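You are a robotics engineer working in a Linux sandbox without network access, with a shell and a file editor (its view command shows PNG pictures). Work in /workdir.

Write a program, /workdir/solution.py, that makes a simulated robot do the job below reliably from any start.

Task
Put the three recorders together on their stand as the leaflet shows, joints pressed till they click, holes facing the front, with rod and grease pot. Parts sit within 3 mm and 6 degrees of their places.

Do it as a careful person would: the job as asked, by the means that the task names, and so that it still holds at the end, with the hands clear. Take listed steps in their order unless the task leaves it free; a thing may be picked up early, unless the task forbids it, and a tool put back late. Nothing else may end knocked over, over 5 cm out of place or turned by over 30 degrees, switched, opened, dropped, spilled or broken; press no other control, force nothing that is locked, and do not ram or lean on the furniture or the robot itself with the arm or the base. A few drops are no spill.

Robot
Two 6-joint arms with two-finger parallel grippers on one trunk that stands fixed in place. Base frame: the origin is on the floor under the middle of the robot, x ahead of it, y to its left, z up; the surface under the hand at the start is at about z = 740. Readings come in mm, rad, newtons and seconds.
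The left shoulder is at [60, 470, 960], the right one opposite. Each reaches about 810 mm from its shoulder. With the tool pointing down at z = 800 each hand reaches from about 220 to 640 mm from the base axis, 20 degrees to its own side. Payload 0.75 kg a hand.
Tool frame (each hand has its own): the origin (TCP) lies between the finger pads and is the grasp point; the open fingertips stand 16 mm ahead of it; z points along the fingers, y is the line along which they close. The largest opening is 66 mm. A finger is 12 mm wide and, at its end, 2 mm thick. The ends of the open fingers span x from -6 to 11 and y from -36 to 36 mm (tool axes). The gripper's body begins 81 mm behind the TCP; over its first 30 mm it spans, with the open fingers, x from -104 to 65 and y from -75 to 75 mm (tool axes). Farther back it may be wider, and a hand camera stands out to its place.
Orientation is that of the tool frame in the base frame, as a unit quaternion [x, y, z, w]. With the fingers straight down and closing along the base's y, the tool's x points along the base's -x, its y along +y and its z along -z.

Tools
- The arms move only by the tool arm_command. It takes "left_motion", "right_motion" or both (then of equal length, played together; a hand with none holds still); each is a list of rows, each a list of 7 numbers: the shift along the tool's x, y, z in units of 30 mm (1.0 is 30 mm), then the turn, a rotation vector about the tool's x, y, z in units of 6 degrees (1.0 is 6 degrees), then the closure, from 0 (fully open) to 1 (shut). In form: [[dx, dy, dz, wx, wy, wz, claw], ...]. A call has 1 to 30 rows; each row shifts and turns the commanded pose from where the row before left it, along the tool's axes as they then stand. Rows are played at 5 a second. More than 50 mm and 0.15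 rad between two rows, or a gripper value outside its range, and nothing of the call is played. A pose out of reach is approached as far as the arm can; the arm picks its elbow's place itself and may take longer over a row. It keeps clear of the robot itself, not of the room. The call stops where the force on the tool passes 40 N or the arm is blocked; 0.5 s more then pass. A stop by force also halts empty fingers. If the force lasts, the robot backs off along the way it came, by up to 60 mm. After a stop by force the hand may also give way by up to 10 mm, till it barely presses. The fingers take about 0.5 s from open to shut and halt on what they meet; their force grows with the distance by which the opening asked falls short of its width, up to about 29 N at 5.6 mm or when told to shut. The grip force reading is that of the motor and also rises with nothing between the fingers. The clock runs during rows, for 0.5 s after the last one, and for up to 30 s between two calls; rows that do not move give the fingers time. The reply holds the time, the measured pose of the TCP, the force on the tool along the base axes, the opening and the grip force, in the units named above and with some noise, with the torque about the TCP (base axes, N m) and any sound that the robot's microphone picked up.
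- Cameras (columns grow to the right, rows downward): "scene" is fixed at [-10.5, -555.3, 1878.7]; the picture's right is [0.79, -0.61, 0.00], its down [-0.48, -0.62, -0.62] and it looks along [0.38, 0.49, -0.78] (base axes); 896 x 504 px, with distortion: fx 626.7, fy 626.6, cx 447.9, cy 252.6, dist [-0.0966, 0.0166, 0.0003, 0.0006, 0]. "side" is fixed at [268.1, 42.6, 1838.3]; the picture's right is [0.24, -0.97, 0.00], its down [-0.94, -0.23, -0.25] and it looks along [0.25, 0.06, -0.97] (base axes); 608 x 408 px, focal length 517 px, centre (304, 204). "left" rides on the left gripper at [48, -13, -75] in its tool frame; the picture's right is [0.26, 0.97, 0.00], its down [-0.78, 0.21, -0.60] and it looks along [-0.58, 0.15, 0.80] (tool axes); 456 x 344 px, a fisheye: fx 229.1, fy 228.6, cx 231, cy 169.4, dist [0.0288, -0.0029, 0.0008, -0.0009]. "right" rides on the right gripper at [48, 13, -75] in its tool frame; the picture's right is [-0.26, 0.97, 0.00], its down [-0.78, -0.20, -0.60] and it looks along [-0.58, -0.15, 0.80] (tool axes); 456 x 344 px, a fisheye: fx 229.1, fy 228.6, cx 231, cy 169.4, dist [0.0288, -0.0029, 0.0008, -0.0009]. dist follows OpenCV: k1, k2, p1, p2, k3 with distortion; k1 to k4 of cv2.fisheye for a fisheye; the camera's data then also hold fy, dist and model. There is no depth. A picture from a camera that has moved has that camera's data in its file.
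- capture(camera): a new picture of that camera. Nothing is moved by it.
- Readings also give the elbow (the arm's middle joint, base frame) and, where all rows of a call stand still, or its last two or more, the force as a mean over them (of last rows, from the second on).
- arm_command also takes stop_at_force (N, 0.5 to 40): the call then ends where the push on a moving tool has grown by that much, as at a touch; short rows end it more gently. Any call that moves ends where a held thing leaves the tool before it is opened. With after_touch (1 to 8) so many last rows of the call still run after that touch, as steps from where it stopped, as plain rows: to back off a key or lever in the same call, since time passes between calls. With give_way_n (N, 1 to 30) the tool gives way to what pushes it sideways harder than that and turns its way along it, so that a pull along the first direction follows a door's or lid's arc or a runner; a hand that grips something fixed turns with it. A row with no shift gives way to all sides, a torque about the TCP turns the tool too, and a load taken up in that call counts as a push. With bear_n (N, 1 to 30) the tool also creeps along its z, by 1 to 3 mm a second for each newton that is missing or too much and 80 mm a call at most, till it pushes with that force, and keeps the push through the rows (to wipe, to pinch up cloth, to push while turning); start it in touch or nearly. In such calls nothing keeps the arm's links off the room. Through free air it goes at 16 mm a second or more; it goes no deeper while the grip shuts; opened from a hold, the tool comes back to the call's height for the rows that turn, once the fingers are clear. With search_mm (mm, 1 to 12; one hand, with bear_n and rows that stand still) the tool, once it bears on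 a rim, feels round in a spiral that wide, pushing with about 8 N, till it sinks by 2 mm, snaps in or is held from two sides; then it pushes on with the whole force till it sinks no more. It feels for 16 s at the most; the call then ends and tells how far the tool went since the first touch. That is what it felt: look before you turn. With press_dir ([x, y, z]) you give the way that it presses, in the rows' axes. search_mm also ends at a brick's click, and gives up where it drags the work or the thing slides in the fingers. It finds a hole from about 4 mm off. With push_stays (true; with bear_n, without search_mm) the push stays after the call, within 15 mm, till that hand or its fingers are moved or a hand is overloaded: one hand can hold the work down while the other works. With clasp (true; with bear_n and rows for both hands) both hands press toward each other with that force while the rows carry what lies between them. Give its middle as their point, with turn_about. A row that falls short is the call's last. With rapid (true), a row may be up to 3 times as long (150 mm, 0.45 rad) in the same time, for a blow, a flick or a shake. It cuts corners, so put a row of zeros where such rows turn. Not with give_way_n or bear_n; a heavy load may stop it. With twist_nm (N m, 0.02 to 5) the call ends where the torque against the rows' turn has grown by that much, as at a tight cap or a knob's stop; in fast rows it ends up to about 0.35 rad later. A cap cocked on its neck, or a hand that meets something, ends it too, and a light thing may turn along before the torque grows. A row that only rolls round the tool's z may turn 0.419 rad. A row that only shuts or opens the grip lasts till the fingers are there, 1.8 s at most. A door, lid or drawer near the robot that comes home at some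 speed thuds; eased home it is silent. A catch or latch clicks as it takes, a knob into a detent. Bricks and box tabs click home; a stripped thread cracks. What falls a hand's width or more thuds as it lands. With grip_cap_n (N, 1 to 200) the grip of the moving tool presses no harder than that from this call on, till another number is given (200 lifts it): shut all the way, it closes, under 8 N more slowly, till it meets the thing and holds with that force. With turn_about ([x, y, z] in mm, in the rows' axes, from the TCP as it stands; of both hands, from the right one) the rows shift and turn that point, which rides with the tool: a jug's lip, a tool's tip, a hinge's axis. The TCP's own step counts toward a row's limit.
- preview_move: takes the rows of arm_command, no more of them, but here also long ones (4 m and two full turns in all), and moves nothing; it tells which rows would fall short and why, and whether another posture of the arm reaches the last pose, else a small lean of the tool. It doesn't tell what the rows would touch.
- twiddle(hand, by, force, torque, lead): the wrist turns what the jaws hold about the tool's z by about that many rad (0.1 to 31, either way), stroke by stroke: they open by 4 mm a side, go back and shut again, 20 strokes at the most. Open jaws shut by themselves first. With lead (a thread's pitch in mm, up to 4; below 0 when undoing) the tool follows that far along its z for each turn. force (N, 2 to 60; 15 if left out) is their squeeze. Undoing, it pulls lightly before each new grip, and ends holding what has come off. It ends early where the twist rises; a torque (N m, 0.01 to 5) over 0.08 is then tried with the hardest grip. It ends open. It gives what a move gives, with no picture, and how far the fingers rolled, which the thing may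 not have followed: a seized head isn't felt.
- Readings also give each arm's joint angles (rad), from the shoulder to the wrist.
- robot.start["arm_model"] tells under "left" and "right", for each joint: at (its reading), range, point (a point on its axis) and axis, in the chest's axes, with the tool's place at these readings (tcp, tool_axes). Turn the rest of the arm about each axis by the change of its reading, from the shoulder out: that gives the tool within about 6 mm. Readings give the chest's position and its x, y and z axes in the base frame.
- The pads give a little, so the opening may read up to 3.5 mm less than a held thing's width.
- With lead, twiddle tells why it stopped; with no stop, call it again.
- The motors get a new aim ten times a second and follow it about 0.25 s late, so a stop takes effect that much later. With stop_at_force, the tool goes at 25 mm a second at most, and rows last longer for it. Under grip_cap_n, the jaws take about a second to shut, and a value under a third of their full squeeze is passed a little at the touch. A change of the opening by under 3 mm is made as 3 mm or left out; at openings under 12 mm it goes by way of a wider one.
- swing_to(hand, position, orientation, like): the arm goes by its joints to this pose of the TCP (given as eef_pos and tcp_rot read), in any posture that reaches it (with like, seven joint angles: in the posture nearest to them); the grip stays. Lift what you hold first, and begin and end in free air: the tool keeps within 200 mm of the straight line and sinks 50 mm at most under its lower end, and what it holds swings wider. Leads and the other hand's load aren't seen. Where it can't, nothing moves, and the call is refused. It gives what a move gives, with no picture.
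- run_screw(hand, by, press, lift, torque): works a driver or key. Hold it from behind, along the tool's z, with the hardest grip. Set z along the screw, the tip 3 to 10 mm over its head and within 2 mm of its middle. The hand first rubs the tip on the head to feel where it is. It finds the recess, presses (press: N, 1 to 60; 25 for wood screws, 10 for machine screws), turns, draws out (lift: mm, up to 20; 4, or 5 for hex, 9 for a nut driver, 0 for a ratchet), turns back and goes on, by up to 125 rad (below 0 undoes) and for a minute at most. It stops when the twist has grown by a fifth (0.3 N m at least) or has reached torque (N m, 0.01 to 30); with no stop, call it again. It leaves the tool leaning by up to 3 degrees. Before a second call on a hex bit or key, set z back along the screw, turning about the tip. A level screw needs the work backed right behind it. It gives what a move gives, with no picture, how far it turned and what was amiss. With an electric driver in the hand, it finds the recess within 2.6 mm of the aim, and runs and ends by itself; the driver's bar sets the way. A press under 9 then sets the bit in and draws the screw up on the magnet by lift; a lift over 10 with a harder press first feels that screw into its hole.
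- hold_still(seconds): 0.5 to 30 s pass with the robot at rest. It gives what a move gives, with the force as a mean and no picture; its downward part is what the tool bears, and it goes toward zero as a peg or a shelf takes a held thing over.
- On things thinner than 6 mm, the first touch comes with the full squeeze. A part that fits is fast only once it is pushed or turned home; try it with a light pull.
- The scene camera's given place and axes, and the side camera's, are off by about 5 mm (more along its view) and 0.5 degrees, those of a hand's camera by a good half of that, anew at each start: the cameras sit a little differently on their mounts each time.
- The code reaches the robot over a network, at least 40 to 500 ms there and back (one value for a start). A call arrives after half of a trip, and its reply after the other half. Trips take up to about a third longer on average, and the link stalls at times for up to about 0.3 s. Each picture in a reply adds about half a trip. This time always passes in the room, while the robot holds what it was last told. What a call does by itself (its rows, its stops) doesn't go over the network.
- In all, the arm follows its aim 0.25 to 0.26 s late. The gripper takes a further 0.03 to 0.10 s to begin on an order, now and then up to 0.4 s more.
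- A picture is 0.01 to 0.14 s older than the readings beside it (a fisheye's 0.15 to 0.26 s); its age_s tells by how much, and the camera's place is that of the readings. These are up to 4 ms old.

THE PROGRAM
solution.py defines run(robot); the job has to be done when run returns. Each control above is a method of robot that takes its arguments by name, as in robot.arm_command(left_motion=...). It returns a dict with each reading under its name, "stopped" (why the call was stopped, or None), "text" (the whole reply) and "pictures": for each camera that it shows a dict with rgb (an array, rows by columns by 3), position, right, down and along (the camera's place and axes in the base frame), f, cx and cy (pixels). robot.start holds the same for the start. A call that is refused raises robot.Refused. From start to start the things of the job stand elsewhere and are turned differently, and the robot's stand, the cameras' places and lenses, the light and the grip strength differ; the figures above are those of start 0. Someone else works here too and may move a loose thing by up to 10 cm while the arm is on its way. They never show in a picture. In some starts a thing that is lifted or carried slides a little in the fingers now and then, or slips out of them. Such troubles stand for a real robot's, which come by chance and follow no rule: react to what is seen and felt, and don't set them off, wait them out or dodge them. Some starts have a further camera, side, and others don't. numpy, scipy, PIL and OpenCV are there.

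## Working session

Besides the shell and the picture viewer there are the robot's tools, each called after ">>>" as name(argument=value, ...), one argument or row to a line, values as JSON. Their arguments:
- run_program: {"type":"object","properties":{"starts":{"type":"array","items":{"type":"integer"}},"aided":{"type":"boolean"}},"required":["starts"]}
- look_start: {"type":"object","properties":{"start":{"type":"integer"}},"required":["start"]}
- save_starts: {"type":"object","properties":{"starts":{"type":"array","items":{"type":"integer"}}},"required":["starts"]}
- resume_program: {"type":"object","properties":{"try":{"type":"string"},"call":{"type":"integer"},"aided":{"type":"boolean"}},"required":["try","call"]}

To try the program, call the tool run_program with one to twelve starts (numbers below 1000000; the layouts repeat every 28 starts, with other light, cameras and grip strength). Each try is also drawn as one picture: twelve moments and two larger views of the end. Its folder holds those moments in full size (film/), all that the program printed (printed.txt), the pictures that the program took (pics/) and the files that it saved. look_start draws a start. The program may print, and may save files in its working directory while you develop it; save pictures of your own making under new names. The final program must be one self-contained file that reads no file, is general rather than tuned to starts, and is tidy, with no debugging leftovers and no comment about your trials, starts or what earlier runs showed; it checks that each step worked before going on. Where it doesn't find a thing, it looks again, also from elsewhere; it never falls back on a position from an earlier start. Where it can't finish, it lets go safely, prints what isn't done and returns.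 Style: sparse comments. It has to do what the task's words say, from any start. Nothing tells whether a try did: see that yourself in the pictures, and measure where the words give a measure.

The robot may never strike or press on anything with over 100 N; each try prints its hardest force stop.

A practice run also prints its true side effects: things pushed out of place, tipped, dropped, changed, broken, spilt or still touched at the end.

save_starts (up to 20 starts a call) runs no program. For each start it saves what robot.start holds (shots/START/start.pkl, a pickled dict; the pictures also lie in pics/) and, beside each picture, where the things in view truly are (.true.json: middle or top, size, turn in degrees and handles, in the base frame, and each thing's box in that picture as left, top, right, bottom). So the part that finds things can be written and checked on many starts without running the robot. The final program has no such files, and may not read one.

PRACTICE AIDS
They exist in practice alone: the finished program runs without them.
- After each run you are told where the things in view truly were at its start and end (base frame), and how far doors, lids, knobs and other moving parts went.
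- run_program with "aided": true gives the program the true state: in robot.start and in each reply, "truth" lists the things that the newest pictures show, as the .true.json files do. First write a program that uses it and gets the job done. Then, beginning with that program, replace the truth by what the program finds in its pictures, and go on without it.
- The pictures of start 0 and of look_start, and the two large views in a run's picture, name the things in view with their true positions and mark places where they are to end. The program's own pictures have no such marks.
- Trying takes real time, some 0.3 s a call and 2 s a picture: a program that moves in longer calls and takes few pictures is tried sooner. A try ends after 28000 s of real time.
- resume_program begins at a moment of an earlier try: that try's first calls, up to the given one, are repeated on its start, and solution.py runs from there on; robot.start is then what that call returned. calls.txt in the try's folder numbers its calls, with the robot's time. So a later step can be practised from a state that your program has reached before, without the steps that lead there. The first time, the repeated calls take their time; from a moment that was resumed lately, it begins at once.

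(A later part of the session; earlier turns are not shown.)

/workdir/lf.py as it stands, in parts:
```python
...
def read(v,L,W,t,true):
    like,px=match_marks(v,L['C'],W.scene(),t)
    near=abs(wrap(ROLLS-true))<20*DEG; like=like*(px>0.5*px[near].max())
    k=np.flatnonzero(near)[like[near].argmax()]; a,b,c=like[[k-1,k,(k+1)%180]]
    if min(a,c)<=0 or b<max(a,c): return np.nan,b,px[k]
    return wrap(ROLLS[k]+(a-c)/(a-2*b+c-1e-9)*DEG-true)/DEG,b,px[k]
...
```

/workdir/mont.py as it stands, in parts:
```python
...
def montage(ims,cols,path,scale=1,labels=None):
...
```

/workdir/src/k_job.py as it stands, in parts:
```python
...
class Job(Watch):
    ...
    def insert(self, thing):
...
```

>>> run_program(
  starts=[138,142,144,152,153,154,157,159,161,186],
)

```text
start 138: the program ran to its end; ended at 1417 s after 722 calls; force stops 0; side effects: none; picture: runs/048_start138/film.png
truly, at the start (base frame, mm): recorder stand middle [513.0, 61.0, 783.0], turned -91.0 degrees; brown foot joint middle [376.0, -338.0, 792.0], turned -34.0 degrees; cream foot joint middle [439.0, 339.0, 776.0], turned 135.0 degrees; black foot joint middle [444.0, -425.0, 767.0], turned -39.0 degrees; cleaning rod middle [544.0, -287.0, 772.0], turned -85.0 degrees; cork grease pot middle [441.0, 482.0, 750.0], turned -62.0 degrees; brown middle joint middle [535.0, -178.0, 772.0], turned -85.0 degrees; brown head joint middle [614.0, 384.0, 772.0], turned -86.0 degrees; cream middle joint middle [539.0, -233.0, 772.0], turned -85.0 degrees; cream head joint middle [623.0, 249.0, 772.0], turned -86.0 degrees; black middle joint middle [530.0, -124.0, 772.0], turned -85.0 degrees; black head joint middle [619.0, 314.0, 772.0], turned -86.0 degrees; long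 felted rest middle [540.0, -202.0, 756.0], turned -85.0 degrees
truly, at the end (base frame, mm): recorder stand middle [513.0, 61.0, 783.0], turned -91.0 degrees; brown foot joint middle [514.0, 149.0, 816.0], turned -90.0 degrees; cream foot joint middle [513.0, 77.0, 800.0], turned -89.0 degrees; black foot joint middle [512.0, 15.0, 791.0], turned -92.0 degrees; cleaning rod middle [539.0, -44.0, 877.0], turned -56.0 degrees; cork grease pot middle [488.0, -37.0, 774.0], turned 33.0 degrees; brown middle joint middle [514.0, 149.0, 966.0], turned -90.0 degrees; brown head joint middle [514.0, 149.0, 1148.0], turned -92.0 degrees; cream middle joint middle [513.0, 77.0, 904.0], turned -91.0 degrees; cream head joint middle [513.0, 77.0, 1029.0], turned -91.0 degrees; black middle joint middle [512.0, 15.0, 869.0], turned -91.0 degrees; black head joint middle [512.0, 14.0, 964.0], turned -90.0 degrees
All three recorders, the pot and the rod are in place (the rod's middle 1.9 mm off).

start 142: the program ran to its end; ended at 1494 s after 832 calls; force stops 0; side effects: none; picture: runs/048_start142/film.png
truly, at the start (base frame, mm): recorder stand middle [552.0, 94.0, 783.0], turned -119.0 degrees; brown foot joint middle [422.0, -331.0, 792.0], turned -82.0 degrees; cream foot joint middle [337.0, 469.0, 776.0], turned -156.0 degrees; black foot joint middle [529.0, -365.0, 767.0], turned -65.0 degrees; cleaning rod middle [557.0, -255.0, 772.0], turned -90.0 degrees; cork grease pot middle [533.0, 549.0, 750.0], turned -107.0 degrees; brown middle joint middle [557.0, -145.0, 772.0], turned -90.0 degrees; brown head joint middle [584.0, 425.0, 772.0], turned -88.0 degrees; cream middle joint middle [557.0, -200.0, 772.0], turned -90.0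 degrees; cream head joint middle [589.0, 290.0, 772.0], turned -88.0 degrees; black middle joint middle [557.0, -90.0, 772.0], turned -90.0 degrees; black head joint middle [587.0, 355.0, 772.0], turned -88.0 degrees; short felted rest middle [587.0, 358.0, 755.0], turned -88.0 degrees; black key middle [471.0, -1052.0, 754.0], turned -90.0 degrees
truly, at the end (base frame, mm): recorder stand middle [552.0, 94.0, 783.0], turned -119.0 degrees; brown foot joint middle [596.0, 171.0, 816.0], turned -120.0 degrees; cream foot joint middle [560.0, 108.0, 800.0], turned -119.0 degrees; black foot joint middle [530.0, 55.0, 791.0], turned -120.0 degrees; cleaning rod middle [525.0, -8.0, 877.0], turned -56.0 degrees; cork grease pot middle [484.0, 21.0, 774.0], turned 105.0 degrees; brown middle joint middle [596.0, 171.0, 966.0], turned -119.0 degrees; brown head joint middle [596.0, 170.0, 1148.0], turned -118.0 degrees; cream middle joint middle [560.0, 108.0, 904.0], turned -118.0 degrees; cream head joint middle [560.0, 108.0, 1029.0], turned -119.0 degrees; black middle joint middle [530.0, 55.0, 869.0], turned -121.0 degrees; black head joint middle [530.0, 54.0, 964.0], turned -121.0 degrees
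All three recorders, the pot and the rod are in place (the rod's middle 1.9 mm off).

start 144: the program ran to its end; ended at 2027 s after 1136 calls; force stops 0; side effects: none; picture: runs/048_start144/film.png
truly, at the start (base frame, mm): recorder stand middle [538.0, 221.0, 783.0], turned 14.0 degrees; brown foot joint middle [434.0, -240.0, 792.0], turned -77.0 degrees; cream foot joint middle [402.0, 479.0, 776.0], turned -149.0 degrees; black foot joint middle [601.0, -223.0, 767.0], turned 64.0 degrees; cleaning rod middle [490.0, -99.0, 772.0], turned -120.0 degrees; cork grease pot middle [532.0, 670.0, 750.0], turned -34.0 degrees; brown middle joint middle [546.0, -4.0, 772.0], turned -120.0 degrees; brown head joint middle [569.0, 516.0, 772.0], turned -71.0 degrees; cream middle joint middle [517.0, -52.0, 772.0], turned -120.0 degrees; cream head joint middle [613.0, 388.0, 772.0], turned -71.0 degrees; black middle joint middle [573.0, 43.0, 772.0], turned -120.0 degrees; black head joint middle [592.0, 450.0, 772.0], turned -71.0 degrees; long felted rest middle [536.0, -26.0, 756.0], turned -120.0 degrees
truly, at the end (base frame, mm): recorder stand middle [537.0, 221.0, 783.0], turned 14.0 degrees; brown foot joint middle [452.0, 200.0, 816.0], turned 14.0 degrees; cream foot joint middle [521.0, 217.0, 800.0], turned 14.0 degrees; black foot joint middle [582.0, 231.0, 791.0], turned 11.0 degrees; cleaning rod middle [629.0, 271.0, 877.0], turned 40.0 degrees; cork grease pot middle [639.0, 221.0, 774.0], turned -136.0 degrees; brown middle joint middle [452.0, 200.0, 966.0], turned 14.0 degrees; brown head joint middle [452.0, 201.0, 1148.0], turned 13.0 degrees; cream middle joint middle [521.0, 217.0, 904.0], turned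 15.0 degrees; cream head joint middle [522.0, 217.0, 1029.0], turned 16.0 degrees; black middle joint middle [582.0, 232.0, 869.0], turned 12.0 degrees; black head joint middle [582.0, 232.0, 964.0], turned 12.0 degrees
the cream middle did not go in
the right hand can't follow a straight line there
All three recorders, the pot and the rod are in place (the rod's middle 1.4 mm off).

start 152: the program ran to its end; ended at 1925 s after 1068 calls; force stops 0; side effects: none; picture: runs/048_start152/film.png
truly, at the start (base frame, mm): recorder stand middle [558.0, 179.0, 783.0], turned -33.0 degrees; brown foot joint middle [428.0, -304.0, 792.0], turned -83.0 degrees; cream foot joint middle [352.0, 540.0, 776.0], turned -103.0 degrees; black foot joint middle [508.0, -310.0, 767.0], turned -76.0 degrees; cleaning rod middle [585.0, -161.0, 772.0], turned -93.0 degrees; cork grease pot middle [647.0, 431.0, 750.0], turned -20.0 degrees; brown middle joint middle [591.0, -52.0, 772.0], turned -93.0 degrees; brown head joint middle [499.0, 485.0, 772.0], turned -85.0 degrees; cream middle joint middle [588.0, -107.0, 772.0], turned -93.0 degrees; cream head joint middle [511.0, 350.0, 772.0], turned -85.0 degrees; black middle joint middle [594.0, 3.0, 772.0], turned -93.0 degrees; black head joint middle [505.0, 415.0, 772.0], turned -85.0 degrees; short felted rest middle [505.0, 418.0, 755.0], turned -85.0 degrees; long felted rest middle [593.0, -75.0, 756.0], turned -93.0 degrees
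truly, at the end (base frame, mm): recorder stand middle [558.0, 179.0, 783.0], turned -33.0 degrees; brown foot joint middle [484.0, 226.0, 816.0], turned -34.0 degrees; cream foot joint middle [545.0, 187.0, 800.0], turned -33.0 degrees; black foot joint middle [597.0, 154.0, 791.0], turned -31.0 degrees; cleaning rod middle [658.0, 150.0, 876.0], turned 2.0 degrees; cork grease pot middle [628.0, 105.0, 774.0], turned -35.0 degrees; brown middle joint middle [484.0, 226.0, 966.0], turned -34.0 degrees; brown head joint middle [484.0, 226.0, 1148.0], turned -32.0 degrees; cream middle joint middle [545.0, 187.0, 904.0], turned -32.0 degrees; cream head joint middle [545.0, 187.0, 1029.0], turned -34.0 degrees; black middle joint middle [597.0, 154.0, 869.0], turned -32.0 degrees; black head joint middle [597.0, 154.0, 964.0], turned -31.0 degrees
no hand can reach the rod
no hand can reach the rod
no hand can reach the rod
no hand can reach the rod
no hand can reach the rod
no hand can reach the rod
no hand can reach the rod
no hand can reach the rod
no hand can reach the rod
The rod's middle was not seen within 3 mm of its place.

start 153: the program ran to its end; ended at 1500 s after 787 calls; force stops 0; side effects: none; picture: runs/048_start153/film.png
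truly, at the start (base frame, mm): recorder stand middle [439.0, 87.0, 783.0], turned 163.0 degrees; brown foot joint middle [465.0, -367.0, 792.0], turned -96.0 degrees; cream foot joint middle [405.0, 424.0, 776.0], turned -113.0 degrees; black foot joint middle [528.0, -401.0, 767.0], turned -118.0 degrees; cleaning rod middle [547.0, -275.0, 772.0], turned -74.0 degrees; cork grease pot middle [477.0, 364.0, 750.0], turned -108.0 degrees; brown middle joint middle [517.0, -170.0, 772.0], turned -74.0 degrees; brown head joint middle [617.0, 374.0, 772.0], turned -71.0 degrees; cream middle joint middle [531.0, -223.0, 772.0], turned -74.0 degrees; cream head joint middle [661.0, 247.0, 772.0], turned -71.0 degrees; black middle joint middle [501.0, -117.0, 772.0], turned -74.0 degrees; black head joint middle [640.0, 308.0, 772.0], turned -71.0 degrees; long felted rest middle [526.0, -192.0, 756.0], turned -74.0 degrees; short felted rest middle [639.0, 311.0, 755.0], turned -71.0 degrees
truly, at the end (base frame, mm): recorder stand middle [439.0, 87.0, 783.0], turned 163.0 degrees; brown foot joint middle [523.0, 61.0, 816.0], turned 165.0 degrees; cream foot joint middle [454.0, 82.0, 800.0], turned 162.0 degrees; black foot joint middle [395.0, 100.0, 791.0], turned 163.0 degrees; cleaning rod middle [332.0, 90.0, 877.0], turned -12.0 degrees; cork grease pot middle [353.0, 138.0, 774.0], turned -130.0 degrees; brown middle joint middle [523.0, 61.0, 966.0], turned 164.0 degrees; brown head joint middle [523.0, 61.0, 1148.0], turned 164.0 degrees; cream middle joint middle [454.0, 82.0, 904.0], turned 164.0 degrees; cream head joint middle [455.0, 82.0, 1029.0], turned 163.0 degrees; black middle joint middle [395.0, 100.0, 869.0], turned 164.0 degrees;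 black head joint middle [395.0, 100.0, 964.0], turned 161.0 degrees
All three recorders, the pot and the rod are in place (the rod's middle 1.4 mm off).

start 154: the program ran to its end; ended at 2553 s after 1209 calls; force stops 0; side effects: none; picture: runs/048_start154/film.png
truly, at the start (base frame, mm): recorder stand middle [488.0, 78.0, 783.0], turned 20.0 degrees; brown foot joint middle [516.0, -362.0, 792.0], turned -26.0 degrees; cream foot joint middle [645.0, 406.0, 776.0], turned -111.0 degrees; black foot joint middle [618.0, -340.0, 767.0], turned -56.0 degrees; cleaning rod middle [622.0, -260.0, 772.0], turned -90.0 degrees; cork grease pot middle [481.0, 543.0, 750.0], turned -72.0 degrees; brown middle joint middle [621.0, -150.0, 772.0], turned -90.0 degrees; brown head joint middle [470.0, 384.0, 772.0], turned -66.0 degrees; cream middle joint middle [621.0, -205.0, 772.0], turned -90.0 degrees; cream head joint middle [526.0, 261.0, 772.0], turned -66.0 degrees; black middle joint middle [620.0, -95.0, 772.0], turned -90.0 degrees; black head joint middle [499.0, 321.0, 772.0], turned -66.0 degrees; short felted rest middle [498.0, 323.0, 755.0], turned -66.0 degrees; long felted rest middle [624.0, -174.0, 756.0], turned -90.0 degrees
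truly, at the end (base frame, mm): recorder stand middle [488.0, 79.0, 783.0], turned 20.0 degrees; brown foot joint middle [405.0, 49.0, 816.0], turned 20.0 degrees; cream foot joint middle [473.0, 73.0, 800.0], turned 21.0 degrees; black foot joint middle [531.0, 94.0, 791.0], turned 20.0 degrees; cleaning rod middle [572.0, 141.0, 877.0], turned 140.0 degrees; cork grease pot middle [589.0, 90.0, 774.0], turned -96.0 degrees; brown middle joint middle [405.0, 49.0, 966.0], turned 19.0 degrees; brown head joint middle [405.0, 49.0, 1148.0], turned 18.0 degrees; cream middle joint middle [473.0, 73.0, 904.0], turned 20.0 degrees; cream head joint middle [473.0, 73.0, 1029.0], turned 20.0 degrees; black middle joint middle [531.0, 94.0, 869.0], turned 19.0 degrees; black head joint middle [531.0, 94.0, 964.0], turned 21.0 degrees
the black foot slipped out of the right hand
the black foot slipped out of the right hand
All three recorders, the pot and the rod are in place (the rod's middle 2.5 mm off).

start 157: the program ran to its end; ended at 1761 s after 920 calls; force stops 0; side effects: none; picture: runs/048_start157/film.png
truly, at the start (base frame, mm): recorder stand middle [486.0, 33.0, 783.0], turned 30.0 degrees; brown foot joint middle [419.0, -462.0, 792.0], turned 57.0 degrees; cream foot joint middle [366.0, 393.0, 776.0], turned -121.0 degrees; black foot joint middle [560.0, -408.0, 767.0], turned 109.0 degrees; cleaning rod middle [591.0, -343.0, 772.0], turned -95.0 degrees; cork grease pot middle [444.0, 443.0, 750.0], turned 70.0 degrees; brown middle joint middle [601.0, -234.0, 772.0], turned -95.0 degrees; brown head joint middle [511.0, 337.0, 772.0], turned -85.0 degrees; cream middle joint middle [595.0, -289.0, 772.0], turned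 -95.0 degrees; cream head joint middle [522.0, 203.0, 772.0], turned -85.0 degrees; black middle joint middle [605.0, -179.0, 772.0], turned -95.0 degrees; black head joint middle [517.0, 268.0, 772.0], turned -85.0 degrees; long felted rest middle [601.0, -258.0, 756.0], turned -95.0 degrees; short felted rest middle [517.0, 270.0, 755.0], turned -85.0 degrees
truly, at the end (base frame, mm): recorder stand middle [486.0, 33.0, 783.0], turned 29.0 degrees; brown foot joint middle [409.0, -11.0, 816.0], turned 29.0 degrees; cream foot joint middle [472.0, 25.0, 800.0], turned 29.0 degrees; black foot joint middle [526.0, 55.0, 791.0], turned 27.0 degrees; cleaning rod middle [561.0, 109.0, 877.0], turned 126.0 degrees; cork grease pot middle [584.0, 60.0, 774.0], turned 114.0 degrees; brown middle joint middle [409.0, -11.0, 967.0], turned 28.0 degrees; brown head joint middle [410.0, -10.0, 1148.0], turned 28.0 degrees; cream middle joint middle [472.0, 25.0, 904.0], turned 28.0 degrees; cream head joint middle [472.0, 25.0, 1029.0], turned 29.0 degrees; black middle joint middle [526.0, 55.0, 869.0], turned 29.0 degrees; black head joint middle [527.0, 55.0, 964.0], turned 30.0 degrees
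the pot did not go in
All three recorders, the pot and the rod are in place (the rod's middle 1.9 mm off).

start 159: the program ran to its end; ended at 1779 s after 988 calls; force stops 0; side effects: none; picture: runs/048_start159/film.png
truly, at the start (base frame, mm): recorder stand middle [516.0, 171.0, 783.0], turned -150.0 degrees; brown foot joint middle [391.0, -278.0, 792.0], turned 93.0 degrees; cream foot joint middle [567.0, 571.0, 776.0], turned 97.0 degrees; black foot joint middle [453.0, -251.0, 767.0], turned -113.0 degrees; cleaning rod middle [499.0, -175.0, 772.0], turned -89.0 degrees; cork grease pot middle [429.0, 535.0, 750.0], turned -102.0 degrees; brown middle joint middle [497.0, -65.0, 772.0], turned -89.0 degrees; brown head joint middle [568.0, 494.0, 772.0], turned -82.0 degrees; cream middle joint middle [498.0, -120.0, 772.0], turned -89.0 degrees; cream head joint middle [588.0, 360.0, 772.0], turned -82.0 degrees; black middle joint middle [495.0, -10.0, 772.0], turned -89.0 degrees; black head joint middle [578.0, 424.0, 772.0], turned -82.0 degrees; long felted rest middle [500.0, -89.0, 756.0], turned -89.0 degrees; short felted rest middle [578.0, 427.0, 755.0], turned -82.0 degrees
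truly, at the end (base frame, mm): recorder stand middle [516.0, 171.0, 783.0], turned -149.0 degrees; brown foot joint middle [591.0, 216.0, 816.0], turned -146.0 degrees; cream foot joint middle [529.0, 180.0, 800.0], turned -150.0 degrees; black foot joint middle [476.0, 148.0, 791.0], turned -147.0 degrees; cleaning rod middle [443.0, 96.0, 877.0], turned -40.0 degrees; cork grease pot middle [420.0, 142.0, 774.0], turned -151.0 degrees; brown middle joint middle [591.0, 216.0, 966.0], turned -147.0 degrees; brown head joint middle [591.0, 216.0, 1148.0], turned -148.0 degrees; cream middle joint middle [529.0, 180.0, 904.0], turned -148.0 degrees; cream head joint middle [529.0, 180.0, 1029.0], turned -149.0 degrees; black middle joint middle [476.0, 148.0, 869.0], turned -146.0 degrees; black head joint middle [476.0, 148.0, 964.0], turned -148.0 degrees
the pot is not where it was
All three recorders, the pot and the rod are in place (the rod's middle 1.7 mm off).

start 161: the program ran to its end; ended at 4114 s after 1103 calls; force stops 0; side effects: none; picture: runs/048_start161/film.png
truly, at the start (base frame, mm): recorder stand middle [501.0, 156.0, 783.0], turned 30.0 degrees; brown foot joint middle [361.0, -323.0, 792.0], turned 110.0 degrees; cream foot joint middle [426.0, 578.0, 776.0], turned -106.0 degrees; black foot joint middle [598.0, -223.0, 767.0], turned -55.0 degrees; cleaning rod middle [426.0, -211.0, 772.0], turned -96.0 degrees; cork grease pot middle [505.0, 529.0, 750.0], turned -80.0 degrees; brown middle joint middle [438.0, -102.0, 772.0], turned -96.0 degrees; brown head joint middle [439.0, 458.0, 772.0], turned -94.0 degrees; cream middle joint middle [432.0, -157.0, 772.0], turned -96.0 degrees; cream head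 joint middle [429.0, 323.0, 772.0], turned -94.0 degrees; black middle joint middle [443.0, -48.0, 772.0], turned -96.0 degrees; black head joint middle [434.0, 388.0, 772.0], turned -94.0 degrees; long felted rest middle [438.0, -126.0, 756.0], turned -96.0 degrees; short felted rest middle [434.0, 390.0, 755.0], turned -94.0 degrees
truly, at the end (base frame, mm): recorder stand middle [501.0, 156.0, 783.0], turned 30.0 degrees; brown foot joint middle [425.0, 112.0, 816.0], turned 30.0 degrees; cream foot joint middle [488.0, 148.0, 800.0], turned 30.0 degrees; black foot joint middle [541.0, 180.0, 791.0], turned 36.0 degrees; cleaning rod middle [426.0, -211.0, 772.0], turned -96.0 degrees; cork grease pot middle [616.0, 250.0, 750.0], turned -140.0 degrees; brown middle joint middle [438.0, -102.0, 772.0], turned -96.0 degrees; brown head joint middle [439.0, 458.0, 772.0], turned -94.0 degrees; cream middle joint middle [432.0, -157.0, 772.0], turned -96.0 degrees; cream head joint middle [429.0, 323.0, 772.0], turned -94.0 degrees; black middle joint middle [443.0, -48.0, 772.0], turned -96.0 degrees; black head joint middle [434.0, 388.0, 772.0], turned -94.0 degrees; short felted rest middle [434.0, 390.0, 755.0], turned -94.0 degrees; long felted rest middle [438.0, -126.0, 756.0], turned -96.0 degrees
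swing_to was refused: it found no way there; nothing moved
the pot slipped out of the left hand
not found: pot
not found: pot
not found: pot
not found: pot
not found: pot
not found: pot
not found: pot
not found: pot
not found: pot
not found: pot
not found: pot
Stopped: gave up on the pot
Not in place: pot, black middle, cream middle, brown middle, rod, black head, cream head, brown head
The rod's middle was not seen within 3 mm of its place.

start 186: the program ran to its end; ended at 1835 s after 884 calls; force stops 0; side effects: none; picture: runs/048_start186/film.png
truly, at the start (base frame, mm): recorder stand middle [489.0, 92.0, 783.0], turned -71.0 degrees; brown foot joint middle [446.0, -360.0, 792.0], turned 172.0 degrees; cream foot joint middle [354.0, 433.0, 776.0], turned -54.0 degrees; black foot joint middle [553.0, -315.0, 767.0], turned -173.0 degrees; cleaning rod middle [508.0, -262.0, 772.0], turned -90.0 degrees; cork grease pot middle [648.0, 523.0, 750.0], turned 56.0 degrees; brown middle joint middle [509.0, -152.0, 772.0], turned -90.0 degrees; brown head joint middle [624.0, 444.0, 772.0], turned -83.0 degrees; cream middle joint middle [508.0, -207.0, 772.0], turned -90.0 degrees; cream head joint middle [641.0, 310.0, 772.0], turned -83.0 degrees; black middle joint middle [508.0, -97.0, 772.0], turned -90.0 degrees; black head joint middle [633.0, 374.0, 772.0], turned -83.0 degrees; long felted rest middle [511.0, -176.0, 756.0], turned -90.0 degrees
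truly, at the end (base frame, mm): recorder stand middle [489.0, 92.0, 783.0], turned -71.0 degrees; brown foot joint middle [461.0, 176.0, 816.0], turned -72.0 degrees; cream foot joint middle [484.0, 108.0, 800.0], turned -73.0 degrees; black foot joint middle [503.0, 49.0, 791.0], turned -71.0 degrees; cleaning rod middle [550.0, 4.0, 877.0], turned -57.0 degrees; cork grease pot middle [497.0, -8.0, 774.0], turned 71.0 degrees; brown middle joint middle [461.0, 176.0, 966.0], turned -73.0 degrees; brown head joint middle [461.0, 176.0, 1148.0], turned -74.0 degrees; cream middle joint middle [484.0, 108.0, 904.0], turned -73.0 degrees; cream head joint middle [484.0, 108.0, 1029.0], turned -73.0 degrees; black middle joint middle [503.0, 49.0, 869.0], turned -70.0 degrees; black head joint middle [503.0, 49.0, 964.0], turned -73.0 degrees
the front of the black middle can't be seen in this grasp
All three recorders, the pot and the rod are in place (the rod's middle 2.0 mm off).
```

```bash
cd /workdir; md5sum solution.py; python3 - <<'EOF'
import glob,os
d='/workdir/runs/048_start161'
caps=[l.split() for l in open(d+'/calls.txt') if 'capture' in l]
P=sorted(glob.glob(d+'/pics/*.png'),key=lambda p:int(os.path.basename(p).split('_')[0]))
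k=len(P)-len(caps); print(k,len(caps))
print(' '.join('%s@%s/%d'%(os.path.basename(p).split('_')[1][:2],c[0],float(c[1])) for p,c in list(zip(P[k:],caps))[55:140]))
EOF
ls runs/048_start161/film; cat src/f_find.py | sed -n 1,125p
```

```text
be83671205b274f7d3379ad6fac8b933  solution.py
4 513
ri@182/345 ri@183/346 ri@184/346 ri@186/354 ri@187/354 ri@188/354 ri@191/361 ri@193/363 ri@198/369 ri@200/374 le@203/379 ri@221/400 le@223/404 le@226/408 le@228/409 le@237/418 le@240/426 le@242/435 le@244/443 ri@246/453 ri@248/459 le@250/463 ri@252/472 le@254/478 ri@256/489 ri@258/495 ri@260/503 le@262/507 le@264/513 ri@266/521 ri@268/528 le@270/533 le@272/541 ri@274/547 ri@276/552 le@278/557 sc@279/561 si@280/572 le@282/585 le@284/594 le@286/602 ri@288/609 ri@290/615 le@292/618 ri@294/626 le@296/630 ri@298/639 ri@300/643 ri@302/651 le@304/655 le@306/661 ri@308/668 ri@310/676 le@312/684 le@314/691 ri@316/701 ri@318/705 le@320/710 ri@322/718 le@324/723 ri@326/729 ri@328/735 le@330/741 ri@332/750 le@334/754 ri@336/763 ri@338/769 ri@340/776 le@342/780 le@344/785 ri@346/794 ri@348/801 le@350/805 ri@352/811 ri@354/815 ri@356/820 le@358/828 sc@359/835 si@360/847 ri@362/861 le@364/865 ri@366/876 ri@368/885 le@370/890 ri@372/901
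00_0s.png
01_83s.png
02_248s.png
03_503s.png
04_836s.png
05_1152s.png
06_1694s.png
07_2257s.png
08_2747s.png
09_3110s.png
10_3626s.png
11_4114s.png
from e_world import *

# ---------------------------------------------------------------- finding things on the table

CONTRAST = (tones(PALETTE) - tones(PALETTE[PAINT["table"]])) * np.float32([0.85, 0.75, 0.75])
LEEWAY = np.float32([0.26, 0.11, 0.06]) + np.float32([0.1, 0.2, 0.25]) * np.abs(CONTRAST)
LEEWAY[PAINT["table"]] = 0.24, 0.055, 0.04


def resemblance(tone, paint):
    d = tone - CONTRAST[paint]
    d[..., 1] += 0.33 * np.minimum(d[..., 0], 0) * (paint == PAINT["table"])
    d /= LEEWAY[paint]
    return 1 / (1 + (np.einsum("...i,...i->...", d, d) / 4) ** 2)


class Survey:
    """A picture set against what the world explains without one thing, in order to find that thing."""

    def __init__(self, world, view, thing):
        self.view, self.C = view, world.cameras[view.camera].pose
        self.thing, self.eye = thing, self.C[:3, 3]
        self.parts = [(t.solids, t.relative(thing)) for t in world.things.values() if t.within(thing)]
        w, h = view.lens.size
        pixels = np.stack(np.meshgrid(np.arange(1, w, 3), np.arange(1, h, 3)), -1)
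        cast_in = cast(world.scene(view.camera, thing), self.eye, view.rays(self.C, pixels.reshape(-1, 2)))
        depth, paint = (np.where(view.inside(pixels), a.reshape(pixels.shape[:2]), 0) for a in cast_in[:2])

        def full(image, grow=1):
            image = cv2.dilate(image.astype(np.float32), np.ones((grow, grow)))
            return cv2.resize(image, None, fx=3, fy=3, interpolation=cv2.INTER_NEAREST)[:h - 1, :w - 1]

        self.depth = -full(-depth, 1)
        self.depth = np.where(full(paint == PAINT["robot"], 3) > 0, -full(-depth, 3), self.depth)
        tone = tones(cv2.GaussianBlur(view.rgb, (0, 0), 0.7))[:self.depth.shape[0], :self.depth.shape[1]]
        table = tone[full(paint == PAINT["table"]) > 0]
        if len(table) > 2000:
            tone -= np.median(table[table[:, 1] < np.percentile(table[:, 1], 70)], 0)
        else:
            tone -= tones(PALETTE[PAINT["table"]])
        self.tone = tone
        self.explained = resemblance(tone, PAINT["table"])
        for p in set(np.unique(paint)) - {PAINT["table"], PAINT["other"]}:
            near = full(paint == p, 3) > 0
            self.explained[near] = np.maximum(self.explained[near], resemblance(tone[near], p))
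        self.modelled = full((paint != PAINT["other"]) & (paint < PAINT["beak"]))

    def template(self, T, n):
        """Points on the thing at T as the camera would see it, their paints, and points just around it."""
        centre = apply(T, self.thing.centre)
        frame = tool_pose(centre, centre - self.eye, (0.1, 0.2, 1))
        step = np.clip(self.thing.radius / 5, 2, 20)
        side = np.arange(-1.15 * self.thing.reach - 12, 1.15 * self.thing.reach + 12, step)
        grid = apply(frame, np.stack(np.meshgrid(side, side, [0]), -1).reshape(-1, 3))
        rays = unit(grid - self.eye)
        depth, paint, owner = cast([(solids, T @ L) for solids, L in self.parts], self.eye, rays)
        hit = (owner >= 0).reshape(len(side), -1).astype(np.uint8)
        wide = int(max(1, round(2.5 * np.linalg.norm(centre - self.eye) / self.view.lens.f[0] / step)))
        ring = cv2.dilate(hit, np.ones((2 * wide + 1,) * 2)) - cv2.dilate(hit, np.ones((2 * wide - 1,) * 2))
        points = self.eye + rays * np.minimum(depth, np.where(owner < 0, np.linalg.norm(grid - self.eye, axis=1), np.inf))[:, None]
        inner, outer = (np.random.default_rng(0).permutation(np.flatnonzero(mask))[:k] for mask, k in ((hit, n), (ring, n // 2)))
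        return apply(inv(T), points[np.r_[inner, outer]]), paint[inner]

    def score(self, template, poses):
        """How well the picture shows the template at each pose, 1 at best."""
        points, paint = template
        n = len(paint)
        local = apply(inv(self.C) @ poses, points).astype(np.float32)
        x, y = np.moveaxis(np.clip(self.view.lens.project(local) + 0.5, 0, np.array(self.depth.shape[::-1]) - 1).astype(int), -1, 0)
        seen = (self.depth[y, x] > np.linalg.norm(local, axis=-1) - 25) & (local[..., 2] > 0)
        explained, weight = self.explained[y, x], seen * (0.3 + 0.7 * self.modelled[y, x])
        like = resemblance(self.tone[y[:, :n], x[:, :n]], paint)
        inner = (1 - explained[:, :n]) * (0.35 + 0.65 * like) - explained[:, :n] * (1 - like)
        outer = np.where(weight[:, n:] > 0.5, 1 - explained[:, n:], 0.4)
        return (inner * weight[:, :n]).sum(1) / max(n, 1) - 0.5 * outer.sum(1) / max(len(points) - n, 1)

    def rating(self, T):
        return self.score(self.template(T, 400), T[None])[0]

    def refine(self, place, resting, step, turned):
        for k in range(5):
            template = self.template(flat(*place[:2], TABLE_Z, place[2]) @ resting, 400)
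            steps = np.arange(-2, 3) * 0.55 ** (k + 1)
            tries = place + np.stack(np.meshgrid(steps * step, steps * step, steps * turned if turned else [0]), -1).reshape(-1, 3)
            scores = self.score(template, flat(tries[:, 0], tries[:, 1], TABLE_Z, tries[:, 2]) @ resting)
            place = tries[scores.argmax()]
        return scores.max(), place

    def search(self, resting, yaws, area):
        """The likeliest places (score, (x, y, yaw)) in area for the thing when it rests on the table like this."""
        step = np.clip(self.thing.radius / 2.5, 4, 22)
        found = []
        for xs in np.array_split(np.arange(*area[0], step), np.ptp(area[0]) // 300 + 1):
            for ys in np.array_split(np.arange(*area[1], step), np.ptp(area[1]) // 300 + 1):
                x, y = (a.ravel() for a in np.meshgrid(xs, ys))
                shown = self.view.inside(self.view.project(self.C, np.c_[x, y, 0 * x + TABLE_Z]))
                x, y = x[shown], y[shown]
                for yaw in yaws if len(x) else ():
                    template = self.template(flat(x.mean(), y.mean(), TABLE_Z, yaw) @ resting, 70)
                    scores = self.score(template, flat(x, y, TABLE_Z, yaw) @ resting)
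                    found += [(scores[k], np.array([x[k], y[k], yaw])) for k in np.argsort(-scores)[:3]]
        distinct = []
        for score, place in sorted(found, key=lambda f: -f[0]):
            if len(distinct) < 4 and score > 0.05 and all(
                    np.hypot(*(place - p)[:2]) > 2.5 * step or abs(wrap(place[2] - p[2])) > 1 for p in distinct):
                distinct.append(place)
        turned = abs(yaws[1] - yaws[0]) if len(yaws) > 1 else 0
        return sorted((self.refine(place, resting, step, turned) for place in distinct), key=lambda f: -f[0])


# ---------------------------------------------------------------- which way a joint faces

ROLLS = np.arange(-90, 90) * 2 * DEG


def mark_templates(colour, half, angle, u, v, blur):
    """A hole or window as it may look, over the surface offsets u (round) and v (along)."""
    body = PALETTE[PAINT[colour]]
    if angle is None:
        rho = np.hypot(u, v)[..., None] / half
        looks = [((0.8, 1.3), 1), ((0.8, 1.0), 0)] if colour != "cream" else [((0.3, 1.0), 0)]
        canvases = [body * np.where(rho < 1, a, np.where(rho < 1.33, b * np.array([1.06, 1, 0.94]) ** warm, 1)) for (a, b), warm in looks]
    else:
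        window = (np.abs(v) < half) & (np.abs(u) < angle * (1 - 0.09 * v / half))
        slot = (v >= half) & (v < 1.5 * half) & (np.abs(u) < 0.78 * angle)
```

View /workdir/runs/048_start161/film.png

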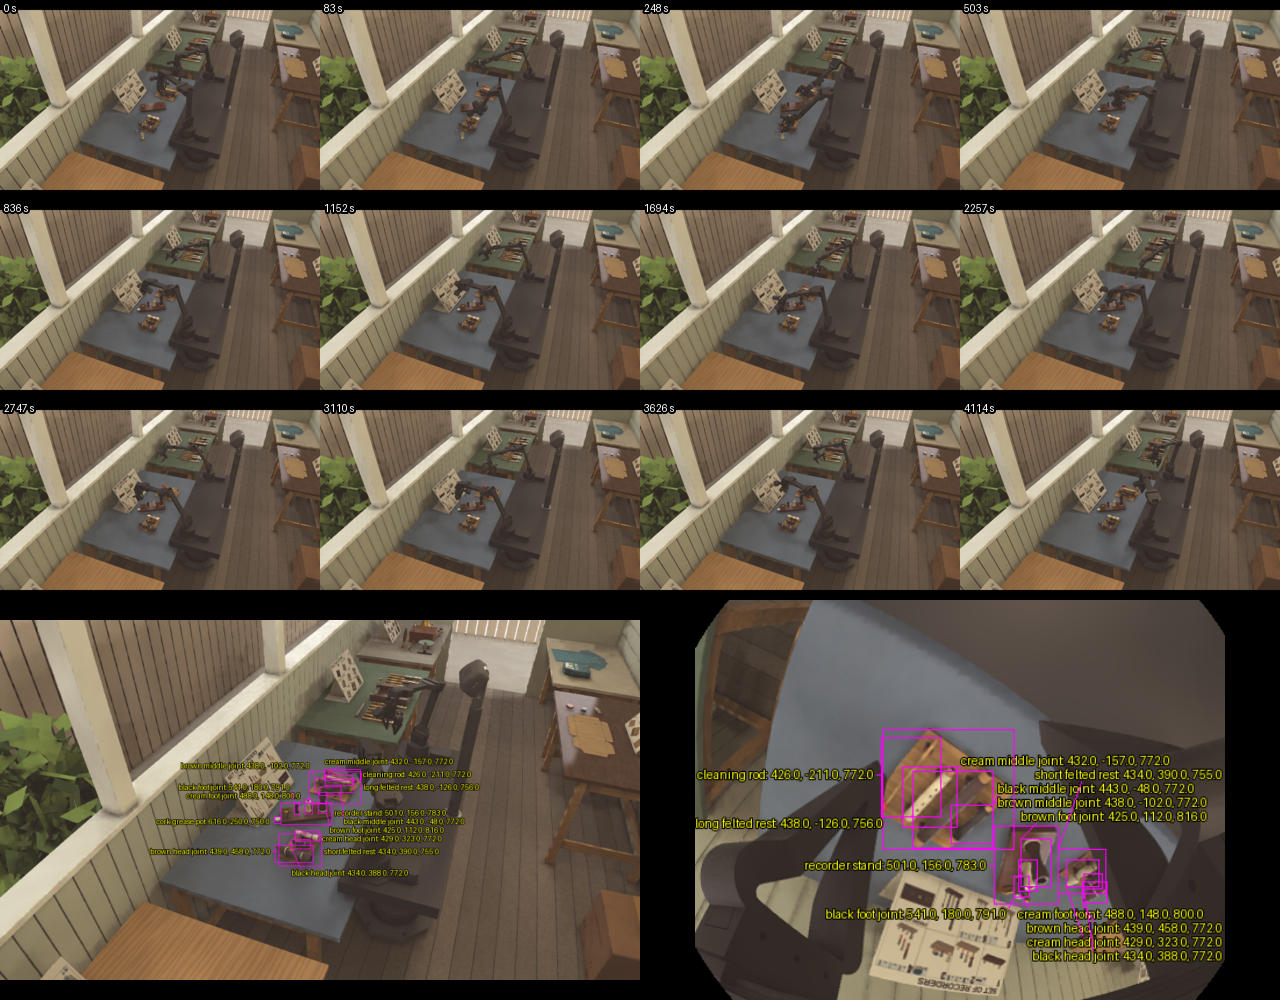

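```bash
cd /workdir && cat > /tmp/p161.py <<'EOF'
import glob,os,sys,cv2,json,numpy as np; sys.path.insert(0,'/workdir/src')
from dev import *
d='/workdir/runs/048_start161'
caps=[int(l.split()[0]) for l in open(d+'/calls.txt') if 'capture' in l]
P=dict(zip(caps,sorted(glob.glob(d+'/pics/*.png'),key=lambda p:int(os.path.basename(p).split('_')[0]))[4:]))
S=[n for n in caps if 223<=n<=300 and 'scene' not in P[n] and 'side' not in P[n]][:20]
montage([cv2.imread(P[n])[...,::-1] for n in S],4,'/tmp/a.png',labels=S)
print(open(P[240][:-3]+'json').read()[:700])
EOF
python3 /tmp/p161.py; sed -n '/^PAINT/,/^$/p;/^PALETTE/,/^$/p' src/c_solid.py; sed -n '/^class Node/,/^class Arm/p' src/e_world.py | head -110
```

```text
{"position": [520.8, 427.4, 990.4], "right": [0.4644, 0.8835, -0.061], "down": [0.7074, -0.3287, 0.6258], "along": [0.5329, -0.3337, -0.7776], "f": 229.1, "cx": 231.0, "cy": 169.4, "fy": 228.6, "dist": [0.0288, -0.0029, 0.0008, -0.0009], "model": "fisheye", "age_s": 0.231}
PAINT = {name: i for i, name in enumerate(COLOURS)}
TABLE_Z = 740.0
TABLE = ((250, 920), (-520, 740))

PALETTES = np.array([list(COLOURS.values()), list(BACKLIT.values())], np.float32)
PALETTE = PALETTES[0]
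ACROSS = np.arange(-3.5, 4)

class Node:
    """A thing or a camera, posed in its parent (the room if there is none). Its error is six numbers of the state."""

    size = 6

    def __init__(self, name, solids=()):
        self.name, self.solids = name, solids
        self.colour, self.kind = name.split()[0], name.split()[-1]
        self.parent, self.local, self.at = None, None, None
        if solids:
            corners = np.concatenate([s.corners for s in solids])
            self.centre = (corners.min(0) + corners.max(0)) / 2
            self.reach = np.linalg.norm(corners - self.centre, axis=1).max()
            self.length, self.radius = corners[:, 2].max(), corners[:, 0].max()
            self.stands = self.kind not in ("middle", "head", "rod")
            self.last, self.fallen, self.doubted = None, False, False
            self.belief, self.misses, self.home = None, 0, None

    @property
    def pose(self):
        return self.local if self.parent is None else self.parent.pose @ self.local

    @property
    def middle(self):
        return apply(self.pose, self.centre)

    @property
    def known(self):
        return self.local is not None and (self.parent is None or self.parent.known)

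    def within(self, other):
        return self is other or self.parent is not None and self.parent.within(other)

    def relative(self, ancestor):
        return np.eye(4) if self is ancestor else self.parent.relative(ancestor) @ self.local

    def jacobian(self, n):
        J = np.zeros((6, n)) if self.parent is None else self.parent.jacobian(n)
        J[:, self.at] = adjoint(self.pose)
        return J

    def nudge(self, x):
        self.local = self.local @ twist(x)


class Arm(Node):
```

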